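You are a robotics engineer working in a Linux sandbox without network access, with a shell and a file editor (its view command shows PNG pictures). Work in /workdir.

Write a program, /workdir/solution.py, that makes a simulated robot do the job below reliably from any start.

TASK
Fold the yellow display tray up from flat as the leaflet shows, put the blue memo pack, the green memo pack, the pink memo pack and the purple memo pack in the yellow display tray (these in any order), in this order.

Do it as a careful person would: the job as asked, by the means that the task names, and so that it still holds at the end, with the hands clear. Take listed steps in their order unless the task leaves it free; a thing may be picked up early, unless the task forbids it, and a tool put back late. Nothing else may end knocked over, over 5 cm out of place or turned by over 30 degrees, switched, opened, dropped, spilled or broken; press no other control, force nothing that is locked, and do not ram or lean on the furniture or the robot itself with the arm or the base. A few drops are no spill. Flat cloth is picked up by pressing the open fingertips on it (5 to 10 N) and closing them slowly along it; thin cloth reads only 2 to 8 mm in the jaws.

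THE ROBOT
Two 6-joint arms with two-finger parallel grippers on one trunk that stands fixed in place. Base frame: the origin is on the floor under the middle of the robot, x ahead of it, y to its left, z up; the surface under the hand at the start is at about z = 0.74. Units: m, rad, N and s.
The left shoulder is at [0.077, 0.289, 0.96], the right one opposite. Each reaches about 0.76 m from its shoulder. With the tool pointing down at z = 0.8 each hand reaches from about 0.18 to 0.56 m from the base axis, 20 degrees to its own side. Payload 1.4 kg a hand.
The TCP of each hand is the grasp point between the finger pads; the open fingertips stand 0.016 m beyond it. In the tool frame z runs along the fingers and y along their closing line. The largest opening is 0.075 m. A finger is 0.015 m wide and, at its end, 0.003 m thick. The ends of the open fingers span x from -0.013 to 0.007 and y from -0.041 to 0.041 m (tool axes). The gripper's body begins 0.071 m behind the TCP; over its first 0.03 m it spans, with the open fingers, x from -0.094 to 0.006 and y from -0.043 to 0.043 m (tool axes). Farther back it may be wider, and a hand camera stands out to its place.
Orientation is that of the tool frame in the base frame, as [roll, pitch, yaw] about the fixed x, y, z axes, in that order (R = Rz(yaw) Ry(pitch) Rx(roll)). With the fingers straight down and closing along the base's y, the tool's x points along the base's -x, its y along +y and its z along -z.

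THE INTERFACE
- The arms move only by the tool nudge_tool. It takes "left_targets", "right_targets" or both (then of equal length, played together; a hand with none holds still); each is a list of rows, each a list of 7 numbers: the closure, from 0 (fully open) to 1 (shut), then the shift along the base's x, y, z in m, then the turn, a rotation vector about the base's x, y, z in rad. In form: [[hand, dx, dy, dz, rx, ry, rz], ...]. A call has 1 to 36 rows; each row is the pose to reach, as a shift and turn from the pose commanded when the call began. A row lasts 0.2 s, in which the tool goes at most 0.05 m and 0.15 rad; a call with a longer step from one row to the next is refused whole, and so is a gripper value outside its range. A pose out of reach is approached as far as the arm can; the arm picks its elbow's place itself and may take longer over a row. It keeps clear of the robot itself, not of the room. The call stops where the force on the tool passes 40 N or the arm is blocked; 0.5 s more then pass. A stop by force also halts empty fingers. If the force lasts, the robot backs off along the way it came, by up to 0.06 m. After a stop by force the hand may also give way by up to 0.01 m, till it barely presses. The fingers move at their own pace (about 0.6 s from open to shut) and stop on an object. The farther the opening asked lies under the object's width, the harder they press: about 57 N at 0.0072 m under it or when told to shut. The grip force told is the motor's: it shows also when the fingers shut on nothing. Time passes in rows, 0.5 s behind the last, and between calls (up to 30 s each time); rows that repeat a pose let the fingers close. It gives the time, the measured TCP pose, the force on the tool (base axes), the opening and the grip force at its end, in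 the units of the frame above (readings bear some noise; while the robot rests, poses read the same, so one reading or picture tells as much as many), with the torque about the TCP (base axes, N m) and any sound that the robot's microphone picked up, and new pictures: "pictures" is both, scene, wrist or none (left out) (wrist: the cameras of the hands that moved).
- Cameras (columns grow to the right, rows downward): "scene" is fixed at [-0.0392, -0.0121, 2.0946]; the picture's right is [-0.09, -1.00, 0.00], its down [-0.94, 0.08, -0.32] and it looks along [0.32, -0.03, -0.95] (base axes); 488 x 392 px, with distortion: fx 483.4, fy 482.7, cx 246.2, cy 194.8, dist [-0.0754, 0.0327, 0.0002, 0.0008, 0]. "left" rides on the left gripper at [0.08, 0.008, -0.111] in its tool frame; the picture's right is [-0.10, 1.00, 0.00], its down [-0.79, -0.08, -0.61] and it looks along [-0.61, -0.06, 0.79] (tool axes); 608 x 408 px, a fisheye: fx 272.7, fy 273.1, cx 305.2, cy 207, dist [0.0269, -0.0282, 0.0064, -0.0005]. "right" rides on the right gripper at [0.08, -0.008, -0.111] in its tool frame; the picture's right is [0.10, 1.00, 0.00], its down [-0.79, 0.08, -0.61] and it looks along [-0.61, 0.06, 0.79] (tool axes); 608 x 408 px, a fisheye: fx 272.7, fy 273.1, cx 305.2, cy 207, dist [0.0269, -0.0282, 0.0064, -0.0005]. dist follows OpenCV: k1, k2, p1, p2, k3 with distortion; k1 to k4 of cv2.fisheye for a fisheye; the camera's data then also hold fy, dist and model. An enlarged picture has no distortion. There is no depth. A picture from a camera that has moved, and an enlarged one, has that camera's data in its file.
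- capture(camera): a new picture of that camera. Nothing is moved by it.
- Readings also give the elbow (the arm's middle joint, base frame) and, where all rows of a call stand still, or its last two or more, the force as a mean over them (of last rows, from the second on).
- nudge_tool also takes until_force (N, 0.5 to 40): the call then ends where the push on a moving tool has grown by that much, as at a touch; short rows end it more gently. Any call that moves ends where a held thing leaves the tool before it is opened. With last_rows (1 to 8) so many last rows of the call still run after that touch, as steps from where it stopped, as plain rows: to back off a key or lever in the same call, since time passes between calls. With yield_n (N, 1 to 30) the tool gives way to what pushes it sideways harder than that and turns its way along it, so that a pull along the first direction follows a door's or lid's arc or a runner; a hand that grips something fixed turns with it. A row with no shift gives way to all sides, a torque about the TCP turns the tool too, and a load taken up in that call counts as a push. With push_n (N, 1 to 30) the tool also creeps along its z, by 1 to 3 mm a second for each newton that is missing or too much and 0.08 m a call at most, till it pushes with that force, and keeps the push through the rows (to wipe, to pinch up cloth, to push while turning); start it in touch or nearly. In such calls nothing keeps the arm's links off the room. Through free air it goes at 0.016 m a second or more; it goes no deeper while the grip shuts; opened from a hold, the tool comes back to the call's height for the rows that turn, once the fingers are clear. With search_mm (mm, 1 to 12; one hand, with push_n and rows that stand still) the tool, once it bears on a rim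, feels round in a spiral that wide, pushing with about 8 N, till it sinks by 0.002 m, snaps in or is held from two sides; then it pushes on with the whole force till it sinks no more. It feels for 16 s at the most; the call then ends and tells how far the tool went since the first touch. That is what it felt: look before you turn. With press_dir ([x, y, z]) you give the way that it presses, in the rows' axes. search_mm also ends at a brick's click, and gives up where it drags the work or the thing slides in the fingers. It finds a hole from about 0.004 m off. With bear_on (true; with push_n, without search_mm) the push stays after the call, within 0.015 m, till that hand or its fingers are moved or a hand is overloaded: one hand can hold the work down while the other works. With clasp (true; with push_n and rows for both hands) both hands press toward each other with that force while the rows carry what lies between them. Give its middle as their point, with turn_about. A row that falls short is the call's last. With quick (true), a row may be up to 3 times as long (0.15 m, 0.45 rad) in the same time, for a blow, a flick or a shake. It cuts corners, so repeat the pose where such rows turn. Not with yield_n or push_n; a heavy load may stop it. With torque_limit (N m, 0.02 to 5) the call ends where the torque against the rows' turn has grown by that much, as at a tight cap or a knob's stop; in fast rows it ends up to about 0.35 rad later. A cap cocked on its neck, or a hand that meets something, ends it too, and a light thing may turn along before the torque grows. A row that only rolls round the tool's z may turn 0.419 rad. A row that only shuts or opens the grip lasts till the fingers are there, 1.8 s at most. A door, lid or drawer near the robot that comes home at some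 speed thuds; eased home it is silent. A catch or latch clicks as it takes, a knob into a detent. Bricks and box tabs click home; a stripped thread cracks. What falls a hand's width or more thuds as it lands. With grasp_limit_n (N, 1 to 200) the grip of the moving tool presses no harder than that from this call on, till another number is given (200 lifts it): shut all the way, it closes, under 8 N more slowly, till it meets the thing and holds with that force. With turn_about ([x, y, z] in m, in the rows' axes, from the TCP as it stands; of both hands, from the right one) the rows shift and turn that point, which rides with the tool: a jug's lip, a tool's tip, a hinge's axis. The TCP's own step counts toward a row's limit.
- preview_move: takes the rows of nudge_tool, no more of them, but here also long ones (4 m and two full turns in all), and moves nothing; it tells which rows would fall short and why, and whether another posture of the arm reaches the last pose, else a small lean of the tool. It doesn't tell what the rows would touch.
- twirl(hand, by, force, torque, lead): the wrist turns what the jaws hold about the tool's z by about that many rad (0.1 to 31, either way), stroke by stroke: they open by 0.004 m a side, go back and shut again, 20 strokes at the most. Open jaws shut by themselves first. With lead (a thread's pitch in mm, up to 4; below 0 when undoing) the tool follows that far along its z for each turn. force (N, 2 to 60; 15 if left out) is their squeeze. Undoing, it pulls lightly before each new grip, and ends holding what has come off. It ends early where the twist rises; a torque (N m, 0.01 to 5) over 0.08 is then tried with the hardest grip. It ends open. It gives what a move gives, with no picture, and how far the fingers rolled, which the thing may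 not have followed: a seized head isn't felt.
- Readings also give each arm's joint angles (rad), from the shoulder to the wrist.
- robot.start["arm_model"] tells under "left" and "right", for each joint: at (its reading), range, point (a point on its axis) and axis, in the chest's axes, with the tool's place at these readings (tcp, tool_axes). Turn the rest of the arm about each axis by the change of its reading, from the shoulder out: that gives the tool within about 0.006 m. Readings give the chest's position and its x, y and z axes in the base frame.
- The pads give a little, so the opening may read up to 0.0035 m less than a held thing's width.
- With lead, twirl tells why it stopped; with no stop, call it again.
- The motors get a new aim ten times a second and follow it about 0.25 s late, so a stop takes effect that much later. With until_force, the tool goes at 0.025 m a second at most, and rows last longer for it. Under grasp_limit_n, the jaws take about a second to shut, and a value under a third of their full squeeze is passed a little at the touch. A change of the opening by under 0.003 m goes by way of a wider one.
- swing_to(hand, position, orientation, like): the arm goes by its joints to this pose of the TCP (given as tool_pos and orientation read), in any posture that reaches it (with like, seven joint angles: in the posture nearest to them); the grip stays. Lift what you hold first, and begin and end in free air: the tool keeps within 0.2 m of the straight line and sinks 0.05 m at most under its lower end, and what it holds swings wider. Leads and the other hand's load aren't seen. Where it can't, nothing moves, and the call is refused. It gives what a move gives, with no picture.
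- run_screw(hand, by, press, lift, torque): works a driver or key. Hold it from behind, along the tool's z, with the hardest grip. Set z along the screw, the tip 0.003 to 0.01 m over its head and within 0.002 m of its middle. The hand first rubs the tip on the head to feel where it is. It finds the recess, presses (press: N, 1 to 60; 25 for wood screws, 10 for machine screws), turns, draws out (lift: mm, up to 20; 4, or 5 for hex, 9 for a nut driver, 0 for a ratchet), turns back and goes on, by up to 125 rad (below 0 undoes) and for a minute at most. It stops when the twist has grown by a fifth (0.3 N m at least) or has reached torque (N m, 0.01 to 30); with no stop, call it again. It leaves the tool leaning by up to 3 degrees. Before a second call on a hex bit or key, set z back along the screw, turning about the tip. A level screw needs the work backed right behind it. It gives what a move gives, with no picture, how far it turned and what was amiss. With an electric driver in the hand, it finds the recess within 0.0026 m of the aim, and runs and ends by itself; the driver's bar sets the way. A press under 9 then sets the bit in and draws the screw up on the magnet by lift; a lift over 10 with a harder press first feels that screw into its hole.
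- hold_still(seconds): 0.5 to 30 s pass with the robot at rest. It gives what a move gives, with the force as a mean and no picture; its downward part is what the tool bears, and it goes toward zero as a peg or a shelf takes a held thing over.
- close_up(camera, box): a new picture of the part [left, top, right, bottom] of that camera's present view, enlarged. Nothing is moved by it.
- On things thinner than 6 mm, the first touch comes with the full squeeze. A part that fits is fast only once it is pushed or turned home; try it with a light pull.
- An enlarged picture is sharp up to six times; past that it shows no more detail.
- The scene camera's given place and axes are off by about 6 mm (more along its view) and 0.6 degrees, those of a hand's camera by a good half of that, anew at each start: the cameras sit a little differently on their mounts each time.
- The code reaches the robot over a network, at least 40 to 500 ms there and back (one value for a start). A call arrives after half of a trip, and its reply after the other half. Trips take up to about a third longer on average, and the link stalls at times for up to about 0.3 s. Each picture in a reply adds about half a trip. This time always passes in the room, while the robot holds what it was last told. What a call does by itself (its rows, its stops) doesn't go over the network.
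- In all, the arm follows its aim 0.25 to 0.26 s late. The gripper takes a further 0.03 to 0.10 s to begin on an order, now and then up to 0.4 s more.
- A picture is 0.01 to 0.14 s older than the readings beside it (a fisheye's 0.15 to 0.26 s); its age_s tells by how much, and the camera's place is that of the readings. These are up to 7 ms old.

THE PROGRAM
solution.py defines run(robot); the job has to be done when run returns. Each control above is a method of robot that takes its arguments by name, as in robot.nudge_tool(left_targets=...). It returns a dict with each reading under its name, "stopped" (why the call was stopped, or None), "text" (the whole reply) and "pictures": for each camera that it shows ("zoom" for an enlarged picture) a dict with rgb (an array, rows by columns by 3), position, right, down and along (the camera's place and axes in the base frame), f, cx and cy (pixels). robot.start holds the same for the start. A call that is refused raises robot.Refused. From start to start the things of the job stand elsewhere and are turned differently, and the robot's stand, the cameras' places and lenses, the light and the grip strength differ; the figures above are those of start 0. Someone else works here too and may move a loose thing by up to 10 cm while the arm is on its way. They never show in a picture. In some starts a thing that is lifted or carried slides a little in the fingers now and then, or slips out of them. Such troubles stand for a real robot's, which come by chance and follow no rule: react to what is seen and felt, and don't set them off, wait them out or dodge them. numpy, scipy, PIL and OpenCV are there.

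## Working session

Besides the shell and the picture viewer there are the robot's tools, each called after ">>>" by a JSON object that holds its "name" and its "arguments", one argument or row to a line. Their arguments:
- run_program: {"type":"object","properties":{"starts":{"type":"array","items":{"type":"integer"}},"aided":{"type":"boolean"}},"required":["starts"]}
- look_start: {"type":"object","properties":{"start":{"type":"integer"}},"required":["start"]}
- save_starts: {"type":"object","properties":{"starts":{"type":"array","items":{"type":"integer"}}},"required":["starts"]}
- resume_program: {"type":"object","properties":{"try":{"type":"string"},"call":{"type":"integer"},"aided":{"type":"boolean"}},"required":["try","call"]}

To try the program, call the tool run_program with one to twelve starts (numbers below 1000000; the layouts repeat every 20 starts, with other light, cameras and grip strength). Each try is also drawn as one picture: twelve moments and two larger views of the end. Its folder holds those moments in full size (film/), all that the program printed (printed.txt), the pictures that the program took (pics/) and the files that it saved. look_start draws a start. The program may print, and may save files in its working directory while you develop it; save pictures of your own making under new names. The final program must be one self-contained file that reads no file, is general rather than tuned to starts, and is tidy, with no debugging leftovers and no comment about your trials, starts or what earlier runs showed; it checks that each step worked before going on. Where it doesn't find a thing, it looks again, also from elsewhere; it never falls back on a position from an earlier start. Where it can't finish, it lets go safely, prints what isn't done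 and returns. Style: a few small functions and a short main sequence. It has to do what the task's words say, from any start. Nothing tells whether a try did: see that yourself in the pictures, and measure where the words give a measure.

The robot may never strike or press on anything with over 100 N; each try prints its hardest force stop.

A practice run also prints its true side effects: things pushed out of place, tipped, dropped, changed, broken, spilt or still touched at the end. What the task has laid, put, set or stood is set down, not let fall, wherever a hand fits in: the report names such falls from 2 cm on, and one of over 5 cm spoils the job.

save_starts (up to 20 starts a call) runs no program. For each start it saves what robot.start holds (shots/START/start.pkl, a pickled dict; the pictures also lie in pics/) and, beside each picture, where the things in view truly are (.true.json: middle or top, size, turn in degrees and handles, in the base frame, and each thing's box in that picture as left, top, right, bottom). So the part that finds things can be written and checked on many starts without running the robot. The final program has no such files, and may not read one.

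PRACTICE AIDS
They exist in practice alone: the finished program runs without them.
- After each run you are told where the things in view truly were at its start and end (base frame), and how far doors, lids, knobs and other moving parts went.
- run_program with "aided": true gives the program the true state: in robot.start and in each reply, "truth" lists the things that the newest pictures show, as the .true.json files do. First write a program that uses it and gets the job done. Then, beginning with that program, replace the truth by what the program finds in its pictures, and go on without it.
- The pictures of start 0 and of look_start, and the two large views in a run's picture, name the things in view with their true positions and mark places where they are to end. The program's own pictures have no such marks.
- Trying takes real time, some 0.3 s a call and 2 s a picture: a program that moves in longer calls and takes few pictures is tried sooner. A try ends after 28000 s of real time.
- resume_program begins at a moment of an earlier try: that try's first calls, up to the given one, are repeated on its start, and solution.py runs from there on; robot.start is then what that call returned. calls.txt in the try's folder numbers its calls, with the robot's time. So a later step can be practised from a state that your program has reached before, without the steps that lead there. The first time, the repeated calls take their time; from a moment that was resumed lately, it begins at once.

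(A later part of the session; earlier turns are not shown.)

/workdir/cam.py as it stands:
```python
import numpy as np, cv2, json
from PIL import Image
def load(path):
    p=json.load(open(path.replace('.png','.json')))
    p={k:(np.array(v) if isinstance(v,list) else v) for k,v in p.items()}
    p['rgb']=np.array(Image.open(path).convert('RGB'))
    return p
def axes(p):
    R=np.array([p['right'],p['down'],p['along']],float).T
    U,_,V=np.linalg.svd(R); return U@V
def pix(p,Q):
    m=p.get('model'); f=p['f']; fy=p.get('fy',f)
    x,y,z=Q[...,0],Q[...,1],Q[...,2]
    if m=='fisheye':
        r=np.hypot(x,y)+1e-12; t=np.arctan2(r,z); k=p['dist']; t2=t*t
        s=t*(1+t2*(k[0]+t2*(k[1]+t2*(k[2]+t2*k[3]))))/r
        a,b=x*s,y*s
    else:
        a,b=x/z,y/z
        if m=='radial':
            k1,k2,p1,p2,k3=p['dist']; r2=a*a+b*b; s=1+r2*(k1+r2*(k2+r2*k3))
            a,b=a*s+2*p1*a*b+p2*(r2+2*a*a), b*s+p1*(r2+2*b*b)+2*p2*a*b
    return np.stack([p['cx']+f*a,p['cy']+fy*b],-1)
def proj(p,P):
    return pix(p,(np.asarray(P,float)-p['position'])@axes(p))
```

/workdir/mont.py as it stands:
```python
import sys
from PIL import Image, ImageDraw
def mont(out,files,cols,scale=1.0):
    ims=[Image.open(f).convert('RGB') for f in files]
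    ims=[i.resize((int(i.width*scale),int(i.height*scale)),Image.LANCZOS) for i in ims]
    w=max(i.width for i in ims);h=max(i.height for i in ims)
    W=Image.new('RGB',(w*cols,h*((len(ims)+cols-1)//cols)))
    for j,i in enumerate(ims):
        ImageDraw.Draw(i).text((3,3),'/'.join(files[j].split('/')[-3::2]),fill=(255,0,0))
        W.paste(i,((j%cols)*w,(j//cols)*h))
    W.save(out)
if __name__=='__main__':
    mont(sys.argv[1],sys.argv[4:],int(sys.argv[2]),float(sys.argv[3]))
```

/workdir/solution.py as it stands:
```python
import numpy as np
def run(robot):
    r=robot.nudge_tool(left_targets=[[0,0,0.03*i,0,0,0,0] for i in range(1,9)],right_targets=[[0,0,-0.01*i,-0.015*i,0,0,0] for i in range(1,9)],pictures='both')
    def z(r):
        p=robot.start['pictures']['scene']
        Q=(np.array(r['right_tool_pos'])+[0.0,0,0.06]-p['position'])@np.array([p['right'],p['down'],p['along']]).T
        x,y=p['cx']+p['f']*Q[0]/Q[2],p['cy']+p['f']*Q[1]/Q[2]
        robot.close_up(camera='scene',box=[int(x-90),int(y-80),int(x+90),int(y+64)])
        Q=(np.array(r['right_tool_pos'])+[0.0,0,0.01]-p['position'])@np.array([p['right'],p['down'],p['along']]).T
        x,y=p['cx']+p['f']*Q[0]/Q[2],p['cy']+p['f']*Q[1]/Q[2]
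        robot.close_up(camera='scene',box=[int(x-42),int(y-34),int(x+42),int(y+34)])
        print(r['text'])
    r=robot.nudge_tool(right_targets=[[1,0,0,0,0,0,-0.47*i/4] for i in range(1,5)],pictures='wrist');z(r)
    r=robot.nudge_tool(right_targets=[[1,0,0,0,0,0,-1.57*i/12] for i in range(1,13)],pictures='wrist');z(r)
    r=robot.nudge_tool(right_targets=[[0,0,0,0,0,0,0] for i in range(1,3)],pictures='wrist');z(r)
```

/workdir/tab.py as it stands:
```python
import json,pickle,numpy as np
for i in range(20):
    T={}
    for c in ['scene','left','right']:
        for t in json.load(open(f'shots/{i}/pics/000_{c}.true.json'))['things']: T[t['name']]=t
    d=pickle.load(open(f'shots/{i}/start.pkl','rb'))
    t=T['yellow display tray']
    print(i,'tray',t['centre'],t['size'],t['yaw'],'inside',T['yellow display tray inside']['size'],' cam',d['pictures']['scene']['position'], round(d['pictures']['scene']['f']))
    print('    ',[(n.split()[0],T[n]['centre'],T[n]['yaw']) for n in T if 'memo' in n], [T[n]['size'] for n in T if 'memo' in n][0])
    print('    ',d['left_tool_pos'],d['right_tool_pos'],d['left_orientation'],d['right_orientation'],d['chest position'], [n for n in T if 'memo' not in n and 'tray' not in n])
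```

View /workdir/v/a.png

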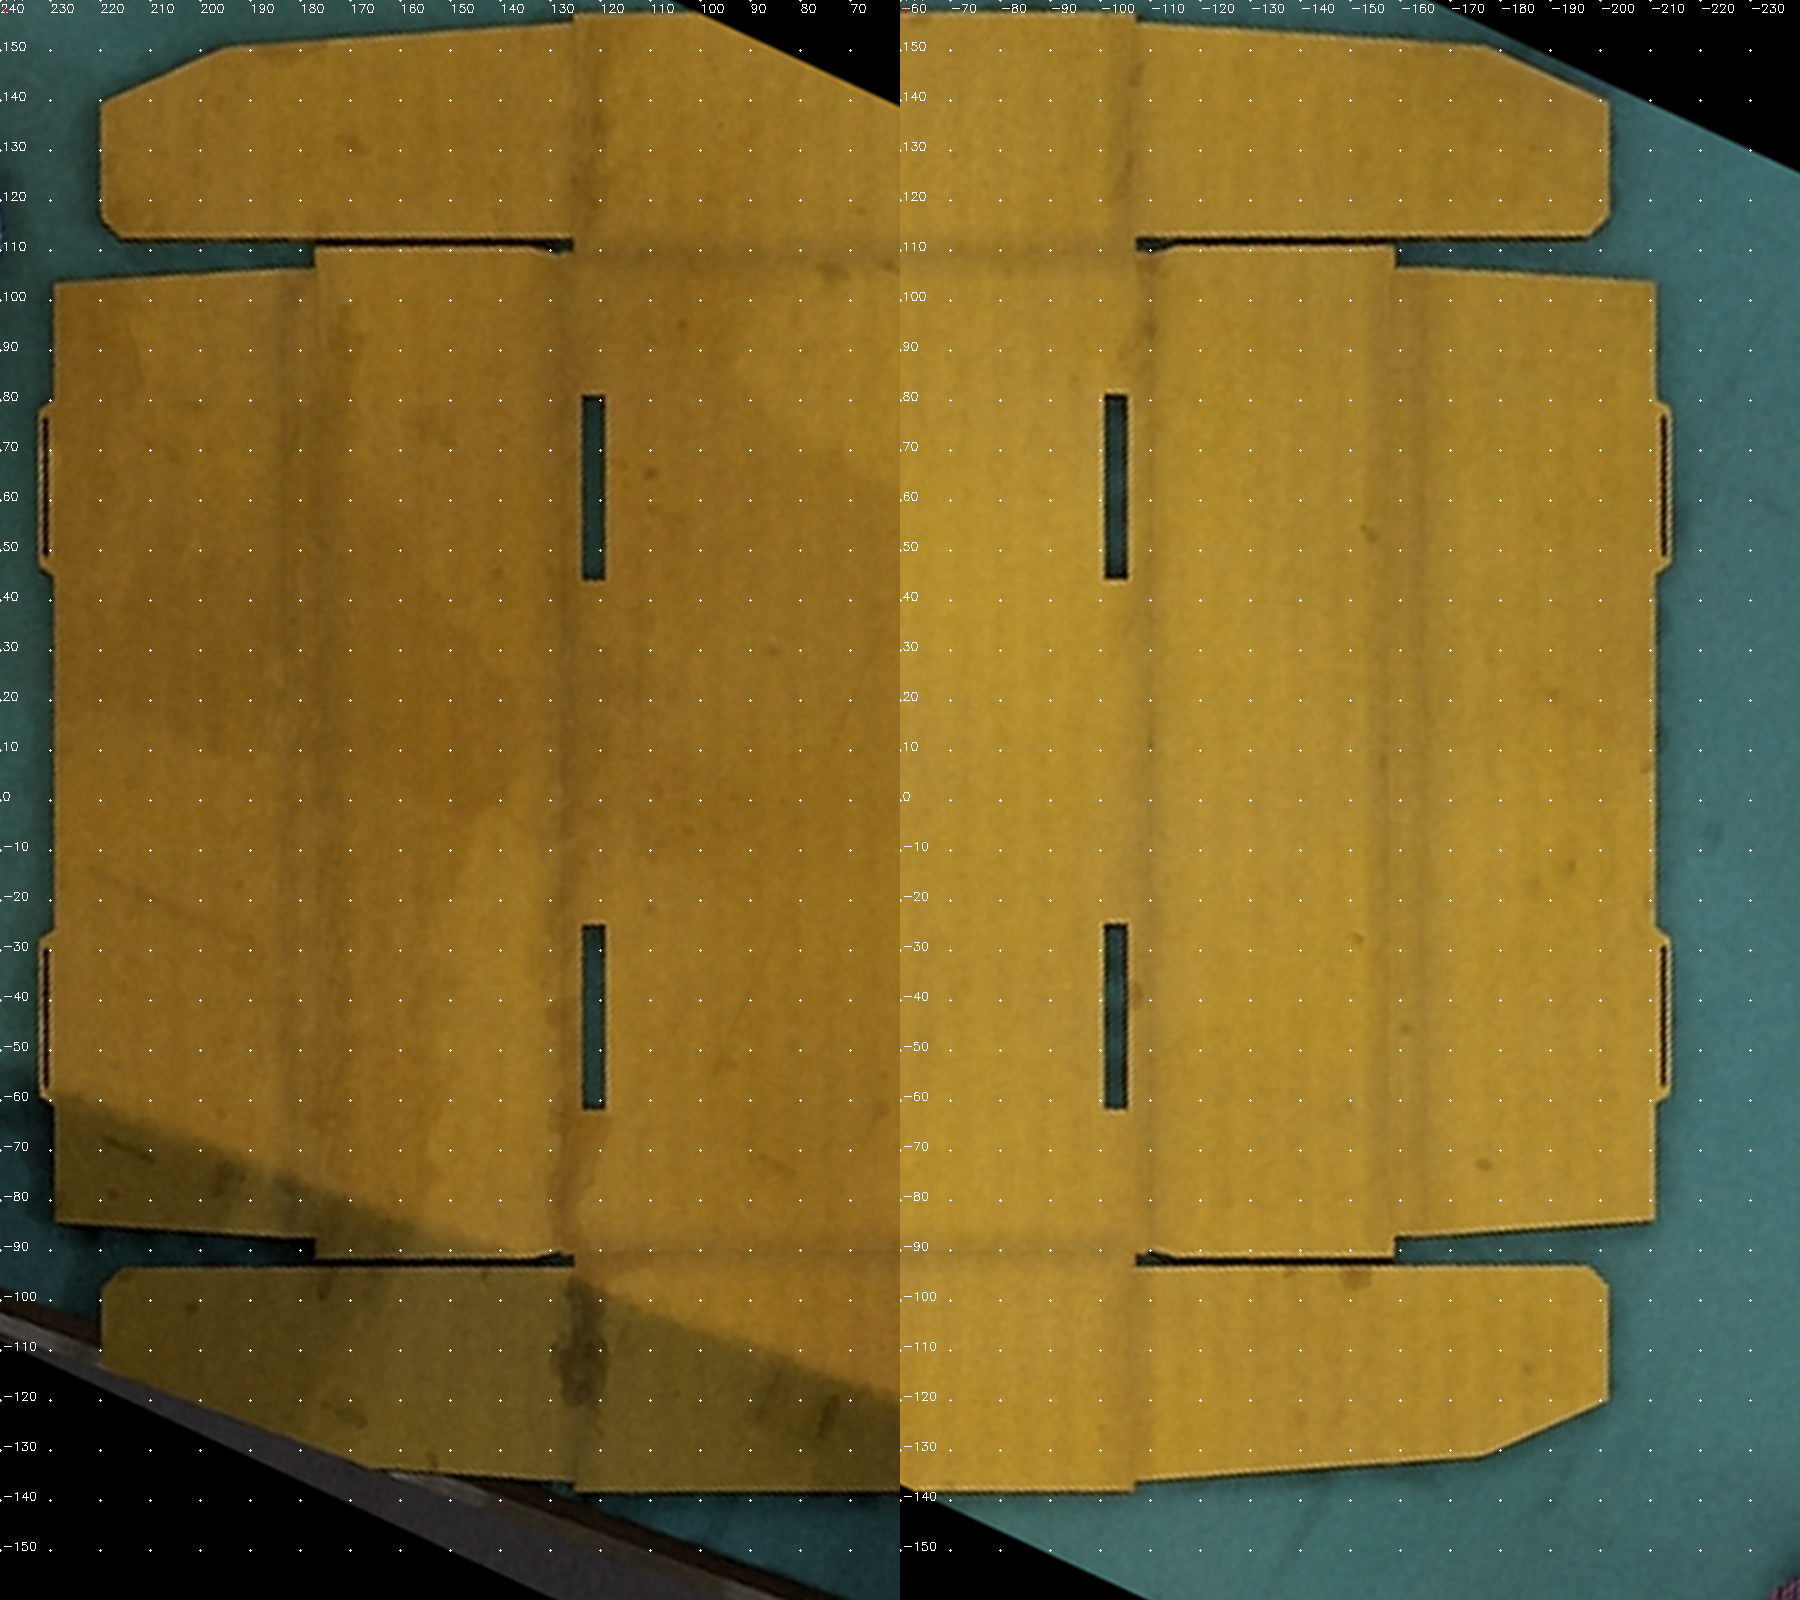

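>>> {"name": "run_program", "arguments": {
  "starts": [16],
  "aided": true
}}

```text
start 16: the program ran to its end; ended at 9 s after 10 calls; force stops 0; side effects: none; picture: runs/003_start16/film.png
truly, at the start (base frame, m): yellow display tray middle [0.447, 0.046, 0.741], turned -110.0 degrees; blue memo pack middle [0.389, 0.402, 0.754], turned 148.0 degrees; yellow display tray inside top [0.451, 0.045, 0.743], turned -110.0 degrees; green memo pack middle [0.572, 0.364, 0.754], turned 176.0 degrees; pink memo pack middle [0.42, -0.288, 0.754], turned 175.0 degrees; purple memo pack middle [0.597, -0.352, 0.754], turned 61.0 degrees; yellow display tray left front ear middle [0.387, 0.238, 0.741], turned to 0.0 degrees (shut 90.0, open 0.0); yellow display tray front wall middle [0.331, 0.088, 0.741], turned to 0.0 degrees (shut 90.0, open 0.0); yellow display tray right front ear middle [0.278, -0.063, 0.741], turned to 0.0 degrees (shut 90.0, open 0.0); yellow display tray right inner wall middle [0.38, -0.139, 0.741], turned to 0.0 degrees (shut 90.0, open 0.0); yellow display tray right wall top middle [0.389, -0.113, 0.741], turned to 0.0 degrees (shut 90.0, open 0.0); yellow display tray right outer wall middle [0.398, -0.088, 0.741], turned to 0.0 degrees (shut 90.0, open 0.0); yellow display tray left outer wall middle [0.495, 0.181, 0.741], turned to 0.0 degrees (shut 90.0, open 0.0); yellow display tray left wall top middle [0.505, 0.206, 0.741], turned to 0.0 degrees (shut 90.0, open 0.0); yellow display tray left inner wall middle [0.514, 0.232, 0.741], turned to 0.0 degrees (shut 90.0, open 0.0); yellow display tray right back ear middle [0.507, -0.145, 0.741], turned to 0.0 degrees (shut 90.0, open 0.0)
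truly, at the end (base frame, m): yellow display tray middle [0.447, 0.046, 0.741], turned -110.0 degrees; blue memo pack middle [0.389, 0.402, 0.754], turned 148.0 degrees; yellow display tray inside top [0.451, 0.045, 0.743], turned -110.0 degrees; green memo pack middle [0.572, 0.364, 0.754], turned 176.0 degrees; pink memo pack middle [0.42, -0.288, 0.754], turned 175.0 degrees; purple memo pack middle [0.597, -0.352, 0.754], turned 61.0 degrees; yellow display tray right inner wall middle [0.38, -0.139, 0.741], turned to 0.0 degrees (shut 90.0, open 0.0); yellow display tray right wall top middle [0.389, -0.113, 0.741], turned to 0.0 degrees (shut 90.0, open 0.0); yellow display tray right front ear middle [0.278, -0.063, 0.741], turned to 0.0 degrees (shut 90.0, open 0.0); yellow display tray right outer wall middle [0.398, -0.088, 0.741], turned to 0.0 degrees (shut 90.0, open 0.0); yellow display tray right back ear middle [0.507, -0.145, 0.741], turned to 0.0 degrees (shut 90.0, open 0.0); yellow display tray left front ear middle [0.387, 0.238, 0.741], turned to 0.0 degrees (shut 90.0, open 0.0); yellow display tray front wall middle [0.331, 0.088, 0.741], turned to 0.0 degrees (shut 90.0, open 0.0); yellow display tray left inner wall middle [0.514, 0.232, 0.741], turned to 0.0 degrees (shut 90.0, open 0.0); yellow display tray left wall top middle [0.505, 0.206, 0.741], turned to 0.0 degrees (shut 90.0, open 0.0); yellow display tray back wall middle [0.563, 0.005, 0.741], turned to 0.0 degrees (shut 90.0, open 0.0)
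truly, parts that move: yellow display tray left front ear turns from 90 (shut) to 0 (open) degrees: 0 at the start, 0 to 0 on the way, 0 at the end; yellow display tray front wall turns from 90 (shut) to 0 (open) degrees: 0 at the start, 0 to 0 on the way, 0 at the end; yellow display tray right front ear turns from 90 (shut) to 0 (open) degrees: 0 at the start, 0 to 0 on the way, 0 at the end; yellow display tray right inner wall turns from 90 (shut) to 0 (open) degrees: 0 at the start, 0 to 0 on the way, 0 at the end; yellow display tray right wall top turns from 90 (shut) to 0 (open) degrees: 0 at the start, 0 to 0 on the way, 0 at the end; yellow display tray right outer wall turns from 90 (shut) to 0 (open) degrees: 0 at the start, 0 to 0 on the way, 0 at the end; yellow display tray left outer wall turns from 90 (shut) to 0 (open) degrees: 0 at the start, 0 to 0 on the way, 0 at the end; yellow display tray left wall top turns from 90 (shut) to 0 (open) degrees: 0 at the start, 0 to 0 on the way, 0 at the end

left_contact_force: [-4.3, -1.9, -2.0]
left_torque: [0.03, -0.03, 0.07]
left_grip_width: 0.075
left_gripper_force: 0.0
left_joint angles: [-0.309, 0.304, 0.0, 1.58, 1.244, 1.569, -0.309]
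left_elbow: [0.154, 0.3299, 1.2118]
right_tool_pos: [0.3107, -0.1882, 0.8497]
right_orientation: [-3.131, -0.019, 2.726]
right_contact_force: [3.8, 1.5, -0.2]
right_torque: [0.01, 0.02, 0.05]
right_grip_width: 0.0
right_gripper_force: 38.9
right_joint angles: [0.311, 0.276, 0.0, 2.053, 0.834, 1.567, 0.726]
right_elbow: [0.1469, -0.2719, 1.2141]
right joints allow a turn about the tool's z of: [1.222, -2.967]
chest position: [-0.0, -0.0, 0.9599]
chest axes: [[1.0, 0.0, 0.0], [0.0, 1.0, 0.0], [0.0, 0.0, 1.0]]
clock: 6.8
left_tool_pos: [0.3539, 0.4077, 0.953]
left_orientation: [3.138, 0.016, -3.142]
left_contact_force: [-3.8, -1.9, -1.2]
left_torque: [0.03, -0.02, 0.03]
left_grip_width: 0.075
left_gripper_force: 0.0
left_joint angles: [-0.309, 0.305, 0.0, 1.578, 1.244, 1.569, -0.309]
left_elbow: [0.1548, 0.3299, 1.2118]
right_tool_pos: [0.3126, -0.1884, 0.8513]
right_orientation: [-3.129, 0.004, 1.382]
right_contact_force: [3.6, 0.9, 0.1]
right_torque: [0.03, 0.07, 0.05]
right_grip_width: 0.0
right_gripper_force: 38.2
right_joint angles: [0.272, 0.082, 0.0, 2.276, 0.796, 1.569, 2.03]
right_elbow: [0.1, -0.289, 1.2231]
right hand out of reach, approached as far as the arm can: row 11 (row 11: joint 6 at its end (1 is at the shoulder); short by 0.001 m and 0.122 rad)
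right joints allow a turn about the tool's z of: [0.0, -4.363]
chest position: [-0.0, -0.0, 0.9599]
chest axes: [[1.0, 0.0, 0.0], [0.0, 1.0, 0.0], [0.0, 0.0, 1.0]]
clock: 8.7
left_tool_pos: [0.354, 0.4077, 0.9531]
left_orientation: [3.138, 0.016, -3.142]
left_contact_force: [-3.3, -1.3, -1.4]
left_mean force: [-3.93, -1.35, -1.62]
left_torque: [0.04, -0.07, 0.05]
left_grip_width: 0.075
left_gripper_force: 0.0
left_joint angles: [-0.309, 0.305, 0.0, 1.578, 1.244, 1.569, -0.309]
left_elbow: [0.1548, 0.3299, 1.2118]
right_tool_pos: [0.3129, -0.1882, 0.8513]
right_orientation: [-3.129, 0.005, 1.373]
right_contact_force: [3.3, -0.1, -0.7]
right_mean force: [2.68, 0.31, -0.24]
right_torque: [0.06, 0.07, 0.07]
right_grip_width: 0.075
right_gripper_force: 0.0
right_joint angles: [0.274, 0.082, 0.0, 2.276, 0.796, 1.571, 2.042]
right_elbow: [0.1, -0.289, 1.2231]
right joints allow a turn about the tool's z of: [0.0, -4.363]
chest position: [-0.0, -0.0, 0.9599]
chest axes: [[1.0, 0.0, 0.0], [0.0, 1.0, 0.0], [0.0, 0.0, 1.0]]
```

```bash
cd /workdir; P=runs/003_start16/pics; ls $P | grep png | tr '\n' ' '; python3 mont.py v/a.png 3 1.1 $P/*zoom.png $P/002_right.png $P/008_right.png
```

```text
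000_left.png 000_right.png 000_scene.png 001_left.png 001_right.png 001_scene.png 002_right.png 003_zoom.png 004_zoom.png 005_right.png 006_zoom.png 007_zoom.png 008_right.png 010_zoom.png 011_zoom.png 
```

View /workdir/v/a.png

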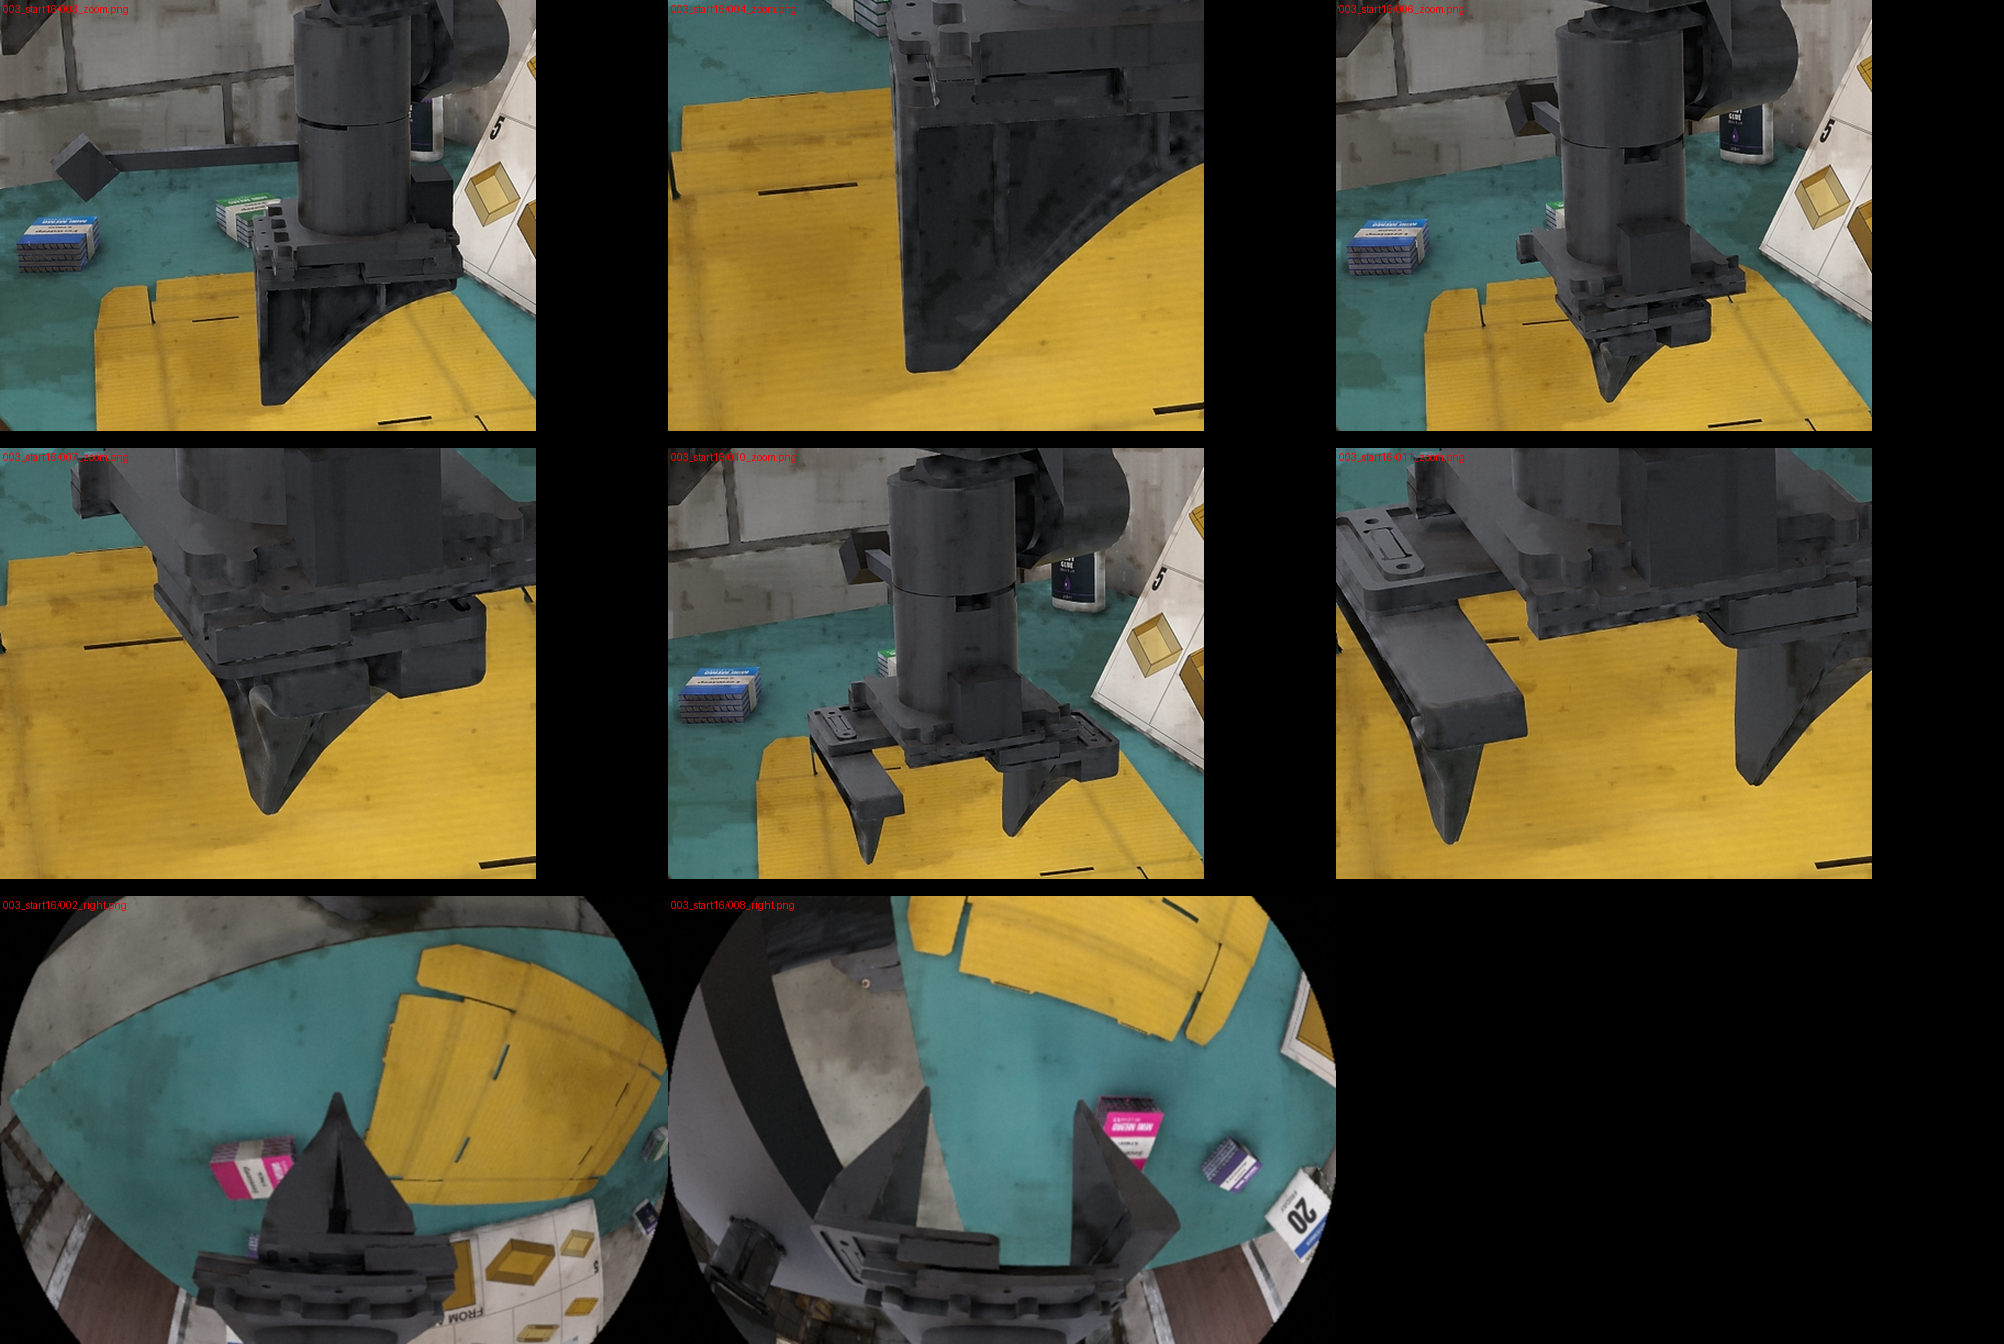

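```bash
cd /workdir
cat > kin.py <<'E'
import numpy as np
from scipy.spatial.transform import Rotation as Rot
JI=[0,1,3,4,5,6]
def rot(v): return Rot.from_rotvec(v).as_matrix()
def rvec(R): return Rot.from_matrix(R).as_rotvec()
def pose(p,R):
    T=np.eye(4);T[:3,:3]=R;T[:3,3]=p;return T
def ortho(R):
    U,_,V=np.linalg.svd(R);return U@V
DOWN=np.diag([-1.,1,-1])
class Chain:
    def __init__(s,start,side):
        m=start['arm_model'][side]; c=np.array([0,0,0.96])
        s.q0=np.array(m['at'])[JI]; s.rng=np.array(m['range'])[JI]
        s.pt=np.array(m['point'])[JI]+c; a=np.array(m['axis'])[JI]; s.ax=a/np.linalg.norm(a,axis=1)[:,None]
        s.T0=pose(np.array(m['tcp'])+c,ortho(np.array(m['tool_axes']).T))
    def fk(s,q,full=False):
        T=np.eye(4);P=[];A=[];L=[]
        for i in range(6):
            P.append(T[:3,:3]@s.pt[i]+T[:3,3]);A.append(T[:3,:3]@s.ax[i])
            R=rot(s.ax[i]*(q[i]-s.q0[i])); T=T@pose(s.pt[i]-R@s.pt[i],R);L.append(T)
        T=T@s.T0
        if not full: return T
        P=np.array(P);A=np.array(A)
        return T,np.vstack([np.cross(A,T[:3,3]-P).T,A.T]),P,A
    def ik(s,G,q):
        q=np.array(q,float)
        for _ in range(40):
            T,J,_,_=s.fk(q,True)
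            e=np.r_[G[:3,3]-T[:3,3],rvec(G[:3,:3]@T[:3,:3].T)]
            if np.abs(e).max()<1e-6: break
            d=np.linalg.solve(J.T@J+1e-6*np.eye(6),J.T@e)
            q=np.clip(q+d*min(1,0.4/np.abs(d).max()),s.rng[:,0],s.rng[:,1])
        return q,np.abs(e).max()<1e-4
def read_pose(r,side): return pose(r[side+'_tool_pos'],Rot.from_euler('xyz',r[side+'_orientation']).as_matrix())
E
cat > exp.py <<'E'
import pickle
def run(robot):
    rng=np.random.default_rng(1)
    log=[]
    ch={s:Chain(robot.start,s) for s in('left','right')}
    cmd={s:pose(robot.start[s+'_tool_pos'],DOWN) for s in ch}
    def go(side,G,g,pic=None):
        C=cmd[side]; d=G[:3,3]-C[:3,3]; w=rvec(G[:3,:3]@C[:3,:3].T)
        n=int(max(np.linalg.norm(d)/0.03,np.linalg.norm(w)/0.12))+1
        rows=[[g,*(d*k/n),*(w*k/n)] for k in range(1,n+1)]; rows+=[rows[-1]]*3
        kw={side+'_targets':[[float(x) for x in r] for r in rows]}
        if pic: kw['pictures']=pic
        r=robot.nudge_tool(**kw); cmd[side]=G
        log.append(dict(side=side,cmd=G,prev=C,r=r)); 
        if r['stopped'] or 'reach' in r['text']: print(r['text'])
        return r
    tr=[t for t in robot.start['truth'] if t['name']=='yellow display tray'][0]['centre']
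    for side,sg in(('left',1),('right',-1)): go(side,pose([0.3,sg*0.45,0.95],DOWN),0)
    for side,sg in(('left',1),('right',-1)):
        k=0
        while k<26:
            p=[rng.uniform(0.25,0.47),tr[1]+sg*rng.uniform(-0.03,0.22),rng.uniform(0.80,0.9)]
            R=rot(np.r_[rng.uniform(-0.5,0.5,2),0])@rot([0,0,sg*rng.uniform(-2.2,0.6)])@DOWN
            G=pose(p,R); q,ok=ch[side].ik(G,ch[side].q0)
            if not ok or (q<ch[side].rng[:,0]+0.2).any() or (q>ch[side].rng[:,1]-0.2).any(): continue
            go(side,G,k%2,'wrist');k+=1
        for k in range(14):
            G=G.copy(); G[:3,3]+=np.array([0.001,0.001,0.001])*(1 if k<14 else -1)
            go(side,G,1)
        go(side,pose([0.3,sg*0.45,0.95],DOWN),0)
    pickle.dump((robot.start,log),open('log.pkl','wb'))
E
cat kin.py exp.py > solution.py
```

```text
(no output)
```

>>> {"name": "run_program", "arguments": {
  "starts": [2,10],
  "aided": true
}}

```text
start 2: the program ran to its end; ended at 215 s after 84 calls; force stops 0; side effects: none; picture: runs/004_start2/film.png
truly, at the start (base frame, m): yellow display tray middle [0.411, -0.002, 0.741], turned -99.0 degrees; blue memo pack middle [0.431, 0.383, 0.754], turned 82.0 degrees; yellow display tray inside top [0.415, -0.003, 0.743], turned -99.0 degrees; green memo pack middle [0.429, 0.301, 0.754], turned -98.0 degrees; pink memo pack middle [0.424, -0.312, 0.754], turned -162.0 degrees; purple memo pack middle [0.709, -0.197, 0.754], turned -114.0 degrees; yellow display tray right wall top middle [0.383, -0.169, 0.741], turned to 0.0 degrees (shut 90.0, open 0.0); yellow display tray right inner wall middle [0.379, -0.196, 0.741], turned to 0.0 degrees (shut 90.0, open 0.0); yellow display tray right outer wall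 middle [0.388, -0.142, 0.741], turned to 0.0 degrees (shut 90.0, open 0.0); yellow display tray left front ear middle [0.317, 0.176, 0.741], turned to 0.0 degrees (shut 90.0, open 0.0); yellow display tray right front ear middle [0.265, -0.14, 0.741], turned to 0.0 degrees (shut 90.0, open 0.0); yellow display tray front wall middle [0.289, 0.018, 0.741], turned to 0.0 degrees (shut 90.0, open 0.0); yellow display tray left outer wall middle [0.434, 0.139, 0.741], turned to 0.0 degrees (shut 90.0, open 0.0); yellow display tray left wall top middle [0.438, 0.166, 0.741], turned to 0.0 degrees (shut 90.0, open 0.0); yellow display tray left inner wall middle [0.443, 0.192, 0.741], turned to 0.0 degrees (shut 90.0, open 0.0); yellow display tray right back ear middle [0.505, -0.179, 0.741], turned to 0.0 degrees (shut 90.0, open 0.0)
truly, at the end (base frame, m): yellow display tray middle [0.411, -0.002, 0.741], turned -99.0 degrees; blue memo pack middle [0.431, 0.383, 0.754], turned 82.0 degrees; yellow display tray inside top [0.415, -0.003, 0.743], turned -99.0 degrees; green memo pack middle [0.429, 0.301, 0.754], turned -98.0 degrees; pink memo pack middle [0.424, -0.312, 0.754], turned -162.0 degrees; purple memo pack middle [0.709, -0.197, 0.754], turned -114.0 degrees; yellow display tray right inner wall middle [0.379, -0.196, 0.741], turned to 0.0 degrees (shut 90.0, open 0.0); yellow display tray right wall top middle [0.383, -0.169, 0.741], turned to 0.0 degrees (shut 90.0, open 0.0); yellow display tray right outer wall middle [0.388, -0.142, 0.741], turned to 0.0 degrees (shut 90.0, open 0.0); yellow display tray right back ear middle [0.505, -0.179, 0.741], turned to 0.0 degrees (shut 90.0, open 0.0); yellow display tray right front ear middle [0.265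, -0.14, 0.741], turned to 0.0 degrees (shut 90.0, open 0.0); yellow display tray back wall middle [0.532, -0.022, 0.741], turned to 0.0 degrees (shut 90.0, open 0.0); yellow display tray front wall middle [0.289, 0.018, 0.741], turned to 0.0 degrees (shut 90.0, open 0.0); yellow display tray left front ear middle [0.317, 0.176, 0.741], turned to 0.0 degrees (shut 90.0, open 0.0); yellow display tray left inner wall middle [0.443, 0.192, 0.741], turned to 0.0 degrees (shut 90.0, open 0.0); yellow display tray left wall top middle [0.438, 0.166, 0.741], turned to 0.0 degrees (shut 90.0, open 0.0)
truly, parts that move: yellow display tray right wall top turns from 90 (shut) to 0 (open) degrees: 0 at the start, 0 to 0 on the way, 0 at the end; yellow display tray right inner wall turns from 90 (shut) to 0 (open) degrees: 0 at the start, 0 to 0 on the way, 0 at the end; yellow display tray right outer wall turns from 90 (shut) to 0 (open) degrees: 0 at the start, 0 to 0 on the way, 0 at the end; yellow display tray left front ear turns from 90 (shut) to 0 (open) degrees: 0 at the start, 0 to 0 on the way, 0 at the end; yellow display tray right front ear turns from 90 (shut) to 0 (open) degrees: 0 at the start, 0 to 0 on the way, 0 at the end; yellow display tray front wall turns from 90 (shut) to 0 (open) degrees: 0 at the start, 0 to 0 on the way, 0 at the end; yellow display tray left outer wall turns from 90 (shut) to 0 (open) degrees: 0 at the start, 0 to 0 on the way, 0 at the end; yellow display tray left wall top turns from 90 (shut) to 0 (open) degrees: 0 at the start, 0 to 0 on the way, 0 at the end
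t_tool_pos: [0.3552, 0.0037, 0.844]
right_orientation: [-2.946, -0.972, -1.042]
right_contact_force: [-3.2, -7.9, 1.7]
right_torque: [0.04, -0.02, 0.1]
right_grip_width: 0.0
right_gripper_force: 39.2
right_joint angles: [1.157, 1.204, 0.0, 0.977, 1.485, 2.449, -0.794]
right_elbow: [0.1668, -0.0561, 1.0552]
right hand out of reach, approached as far as the arm can: row 7 (row 7: joint 4 at its end (1 is at the shoulder); short by 0.002 m and 0.052 rad)
right joints allow a turn about the tool's z of: [0.0, -1.222]
chest position: [0.0, 0.0001, 0.96]
chest axes: [[1.0, 0.0, 0.0], [0.0, 1.0, 0.0], [0.0, 0.0, 1.0]]
clock: 188.4
left_tool_pos: [0.2995, 0.4553, 0.9538]
left_orientation: [3.111, 0.033, 3.135]
left_contact_force: [-1.3, -1.1, 0.2]
left_torque: [0.05, -0.02, -0.01]
left_grip_width: 0.0749
left_gripper_force: 0.0
left_joint angles: [-0.494, 0.157, 0.0, 1.754, 1.185, 1.583, -0.501]
left_elbow: [0.1139, 0.329, 1.221]
right_tool_pos: [0.3527, 0.0012, 0.8451]
right_orientation: [-2.96, -0.973, -1.049]
right_contact_force: [-2.2, -6.3, 1.5]
right_torque: [-0.03, -0.06, 0.08]
right_grip_width: 0.0747
right_gripper_force: 0.0
right_joint angles: [1.157, 1.21, 0.0, 0.965, 1.515, 2.436, -0.775]
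right_elbow: [0.167, -0.0562, 1.053]
right hand out of reach, approached as far as the arm can: row 1 (row 1: joint 4 at its end (1 is at the shoulder); short by 0.004 m and 0.105 rad)
right joints allow a turn about the tool's z of: [0.0, -1.222]
chest position: [0.0, 0.0001, 0.96]
chest axes: [[1.0, 0.0, 0.0], [0.0, 1.0, 0.0], [0.0, 0.0, 1.0]]
clock: 215.3
left_tool_pos: [0.2997, 0.4551, 0.9536]
left_orientation: [3.112, 0.032, 3.133]
left_contact_force: [-0.8, -0.6, 0.3]
left_torque: [0.06, -0.01, -0.04]
left_grip_width: 0.0749
left_gripper_force: 0.1
left_joint angles: [-0.494, 0.159, 0.0, 1.754, 1.187, 1.581, -0.501]
left_elbow: [0.1139, 0.329, 1.221]
right_tool_pos: [0.4138, -0.2301, 0.8678]
right_orientation: [2.981, -0.344, -0.621]
right_contact_force: [2.8, 2.8, -0.4]
right_torque: [0.04, 0.09, -0.05]
right_grip_width: 0.075
right_gripper_force: 0.1
right_joint angles: [0.471, 0.339, 0.0, 2.002, 0.789, 1.948, -2.023]
right_elbow: [0.156, -0.2509, 1.2092]
right hand out of reach, approached as far as the arm can: row 5 (row 5: joint 6 at its end (1 is at the shoulder); short by 0.004 m and 0.017 rad)
right joints allow a turn about the tool's z of: [4.189, 0.0]
chest position: [0.0, 0.0001, 0.96]
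chest axes: [[1.0, 0.0, 0.0], [0.0, 1.0, 0.0], [0.0, 0.0, 1.0]]

start 10: the program ran to its end; ended at 227 s after 84 calls; force stops 0; side effects: none; picture: runs/004_start10/film.png
truly, at the start (base frame, m): yellow display tray middle [0.407, -0.028, 0.741], turned -75.0 degrees; blue memo pack middle [0.265, 0.334, 0.754], turned 126.0 degrees; yellow display tray inside top [0.411, -0.027, 0.743], turned -75.0 degrees; green memo pack middle [0.515, 0.284, 0.754], turned 143.0 degrees; pink memo pack middle [0.274, -0.313, 0.754], turned -170.0 degrees; purple memo pack middle [0.532, -0.32, 0.754], turned -156.0 degrees; yellow display tray front wall middle [0.288, -0.06, 0.741], turned to 0.0 degrees (shut 90.0, open 0.0); yellow display tray right front ear middle [0.331, -0.214, 0.741], turned to 0.0 degrees (shut 90.0, open 0.0); yellow display tray left front ear middle [0.249, 0.095, 0.741], turned to 0.0 degrees (shut 90.0, open 0.0); yellow display tray right outer wall middle [0.444, -0.166, 0.741], turned to 0.0 degrees (shut 90.0, open 0.0); yellow display tray right wall top middle [0.451, -0.192, 0.741], turned to 0.0 degrees (shut 90.0, open 0.0); yellow display tray left outer wall middle [0.371, 0.109, 0.741], turned to 0.0 degrees (shut 90.0, open 0.0); yellow display tray left wall top middle [0.364, 0.136, 0.741], turned to 0.0 degrees (shut 90.0, open 0.0); yellow display tray right inner wall middle [0.458, -0.218, 0.741], turned to 0.0 degrees (shut 90.0, open 0.0); yellow display tray left inner wall middle [0.357, 0.162, 0.741], turned to 0.0 degrees (shut 90.0, open 0.0); yellow display tray back wall middle [0.526, 0.004, 0.741], turned to 0.0 degrees (shut 90.0, open 0.0)
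truly, at the end (base frame, m): yellow display tray middle [0.399, -0.043, 0.741], turned -75.0 degrees; blue memo pack middle [0.265, 0.334, 0.754], turned 126.0 degrees; green memo pack middle [0.515, 0.284, 0.754], turned 143.0 degrees; pink memo pack middle [0.274, -0.313, 0.754], turned -170.0 degrees; purple memo pack middle [0.532, -0.32, 0.754], turned -156.0 degrees; yellow display tray right front ear middle [0.322, -0.229, 0.742], turned to 0.0 degrees (shut 90.0, open 0.0); yellow display tray right inner wall middle [0.449, -0.233, 0.742], turned to -0.0 degrees (shut 90.0, open 0.0); yellow display tray right wall top middle [0.442, -0.207, 0.742], turned to -0.0 degrees (shut 90.0, open 0.0); yellow display tray right outer wall middle [0.435, -0.181, 0.742], turned to 0.1 degrees (shut 90.0, open 0.0); yellow display tray right back ear middle [0.557, -0.166, 0.742], turned to 0.0 degrees (shut 90.0, open 0.0); yellow display tray front wall middle [0.28, -0.075, 0.742], turned to 0.1 degrees (shut 90.0, open 0.0); yellow display tray left inner wall middle [0.348, 0.147, 0.741], turned to 0.0 degrees (shut 90.0, open 0.0); yellow display tray back wall middle [0.518, -0.012, 0.742], turned to 0.1 degrees (shut 90.0, open 0.0); yellow display tray left wall top middle [0.355, 0.121, 0.741], turned to 0.0 degrees (shut 90.0, open 0.0); yellow display tray left back ear middle [0.475, 0.143, 0.742], turned to 0.1 degrees (shut 90.0, open 0.0); yellow display tray left outer wall middle [0.362, 0.095, 0.741], turned to -0.0 degrees (shut 90.0, open 0.0)
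truly, parts that move: yellow display tray front wall turns from 90 (shut) to 0 (open) degrees: 0 at the start, 0 to 0.1 on the way, 0.1 at the end; yellow display tray right front ear turns from 90 (shut) to 0 (open) degrees: 0 at the start, 0 to 0 on the way, 0 at the end; yellow display tray left front ear turns from 90 (shut) to 0 (open) degrees: 0 at the start, 0 to 0 on the way, -0 at the end; yellow display tray right outer wall turns from 90 (shut) to 0 (open) degrees: 0 at the start, 0 to 0.1 on the way, 0.1 at the end; yellow display tray right wall top turns from 90 (shut) to 0 (open) degrees: 0 at the start, 0 to 0 on the way, -0 at the end; yellow display tray left outer wall turns from 90 (shut) to 0 (open) degrees: 0 at the start, 0 to 0 on the way, -0 at the end; yellow display tray left wall top turns from 90 (shut) to 0 (open) degrees: 0 at the start, 0 to 0 on the way, 0 at the end; yellow display tray right inner wall turns from 90 (shut) to 0 (open) degrees: 0 at the start, 0 to 0 on the way, -0 at the end
_pos: [0.3393, -0.0054, 0.8469]
right_orientation: [-2.49, -0.793, -1.627]
right_contact_force: [-2.6, -7.2, 2.0]
right_torque: [0.01, -0.04, 0.09]
right_grip_width: 0.0
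right_gripper_force: 44.1
right_joint angles: [1.159, 1.182, 0.0, 0.983, 1.497, 2.442, -0.389]
right_elbow: [0.1661, -0.058, 1.0601]
right hand out of reach, approached as far as the arm can: row 8 (row 8: joint 4 at its end (1 is at the shoulder); short by 0.003 m and 0.122 rad)
right joints allow a turn about the tool's z of: [0.175, -1.745]
chest position: [0.0002, -0.0, 0.96]
chest axes: [[1.0, 0.0, 0.0], [0.0, 1.0, 0.0], [0.0, 0.0, 1.0]]
clock: 197.6
left_tool_pos: [0.3006, 0.4518, 0.9513]
left_orientation: [3.126, 0.03, 3.135]
left_contact_force: [-0.3, -1.1, -0.5]
left_torque: [0.04, 0.0, 0.02]
left_grip_width: 0.0748
left_gripper_force: 0.0
left_joint angles: [-0.489, 0.166, 0.0, 1.754, 1.187, 1.571, -0.496]
left_elbow: [0.116, 0.33, 1.22]
right_tool_pos: [0.3381, -0.006, 0.847]
right_orientation: [-2.494, -0.793, -1.633]
right_contact_force: [-1.5, -5.6, 0.8]
right_torque: [-0.02, -0.02, 0.09]
right_grip_width: 0.0748
right_gripper_force: 0.0
right_joint angles: [1.159, 1.185, 0.0, 0.977, 1.508, 2.436, -0.379]
right_elbow: [0.1661, -0.0579, 1.0588]
right hand out of reach, approached as far as the arm can: row 1 (row 1: joint 4 at its end (1 is at the shoulder); short by 0.004 m and 0.105 rad)
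right joints allow a turn about the tool's z of: [0.175, -1.745]
chest position: [0.0002, -0.0, 0.96]
chest axes: [[1.0, 0.0, 0.0], [0.0, 1.0, 0.0], [0.0, 0.0, 1.0]]
clock: 226.7
left_tool_pos: [0.3009, 0.4517, 0.9512]
left_orientation: [3.127, 0.028, 3.133]
left_contact_force: [-1.4, -0.7, -0.1]
left_torque: [0.08, 0.02, 0.04]
left_grip_width: 0.0748
left_gripper_force: 0.1
left_joint angles: [-0.489, 0.168, 0.0, 1.752, 1.189, 1.569, -0.497]
left_elbow: [0.117, 0.3297, 1.2201]
right_tool_pos: [0.3644, -0.3157, 0.9124]
right_orientation: [-3.039, -0.558, -0.899]
right_contact_force: [3.8, 3.2, -0.3]
right_torque: [0.05, 0.09, -0.04]
right_grip_width: 0.075
right_gripper_force: 0.1
right_joint angles: [0.323, -0.15, 0.0, 2.463, 0.511, 2.049, -2.028]
right_elbow: [0.0419, -0.306, 1.2213]
right hand out of reach, approached as far as the arm can: row 9 (row 9: joint 6 at its end (1 is at the shoulder); short by 0.031 m and 0.087 rad)
right joints allow a turn about the tool's z of: [4.363, 0.0]
chest position: [0.0002, -0.0, 0.96]
chest axes: [[1.0, 0.0, 0.0], [0.0, 1.0, 0.0], [0.0, 0.0, 1.0]]
```

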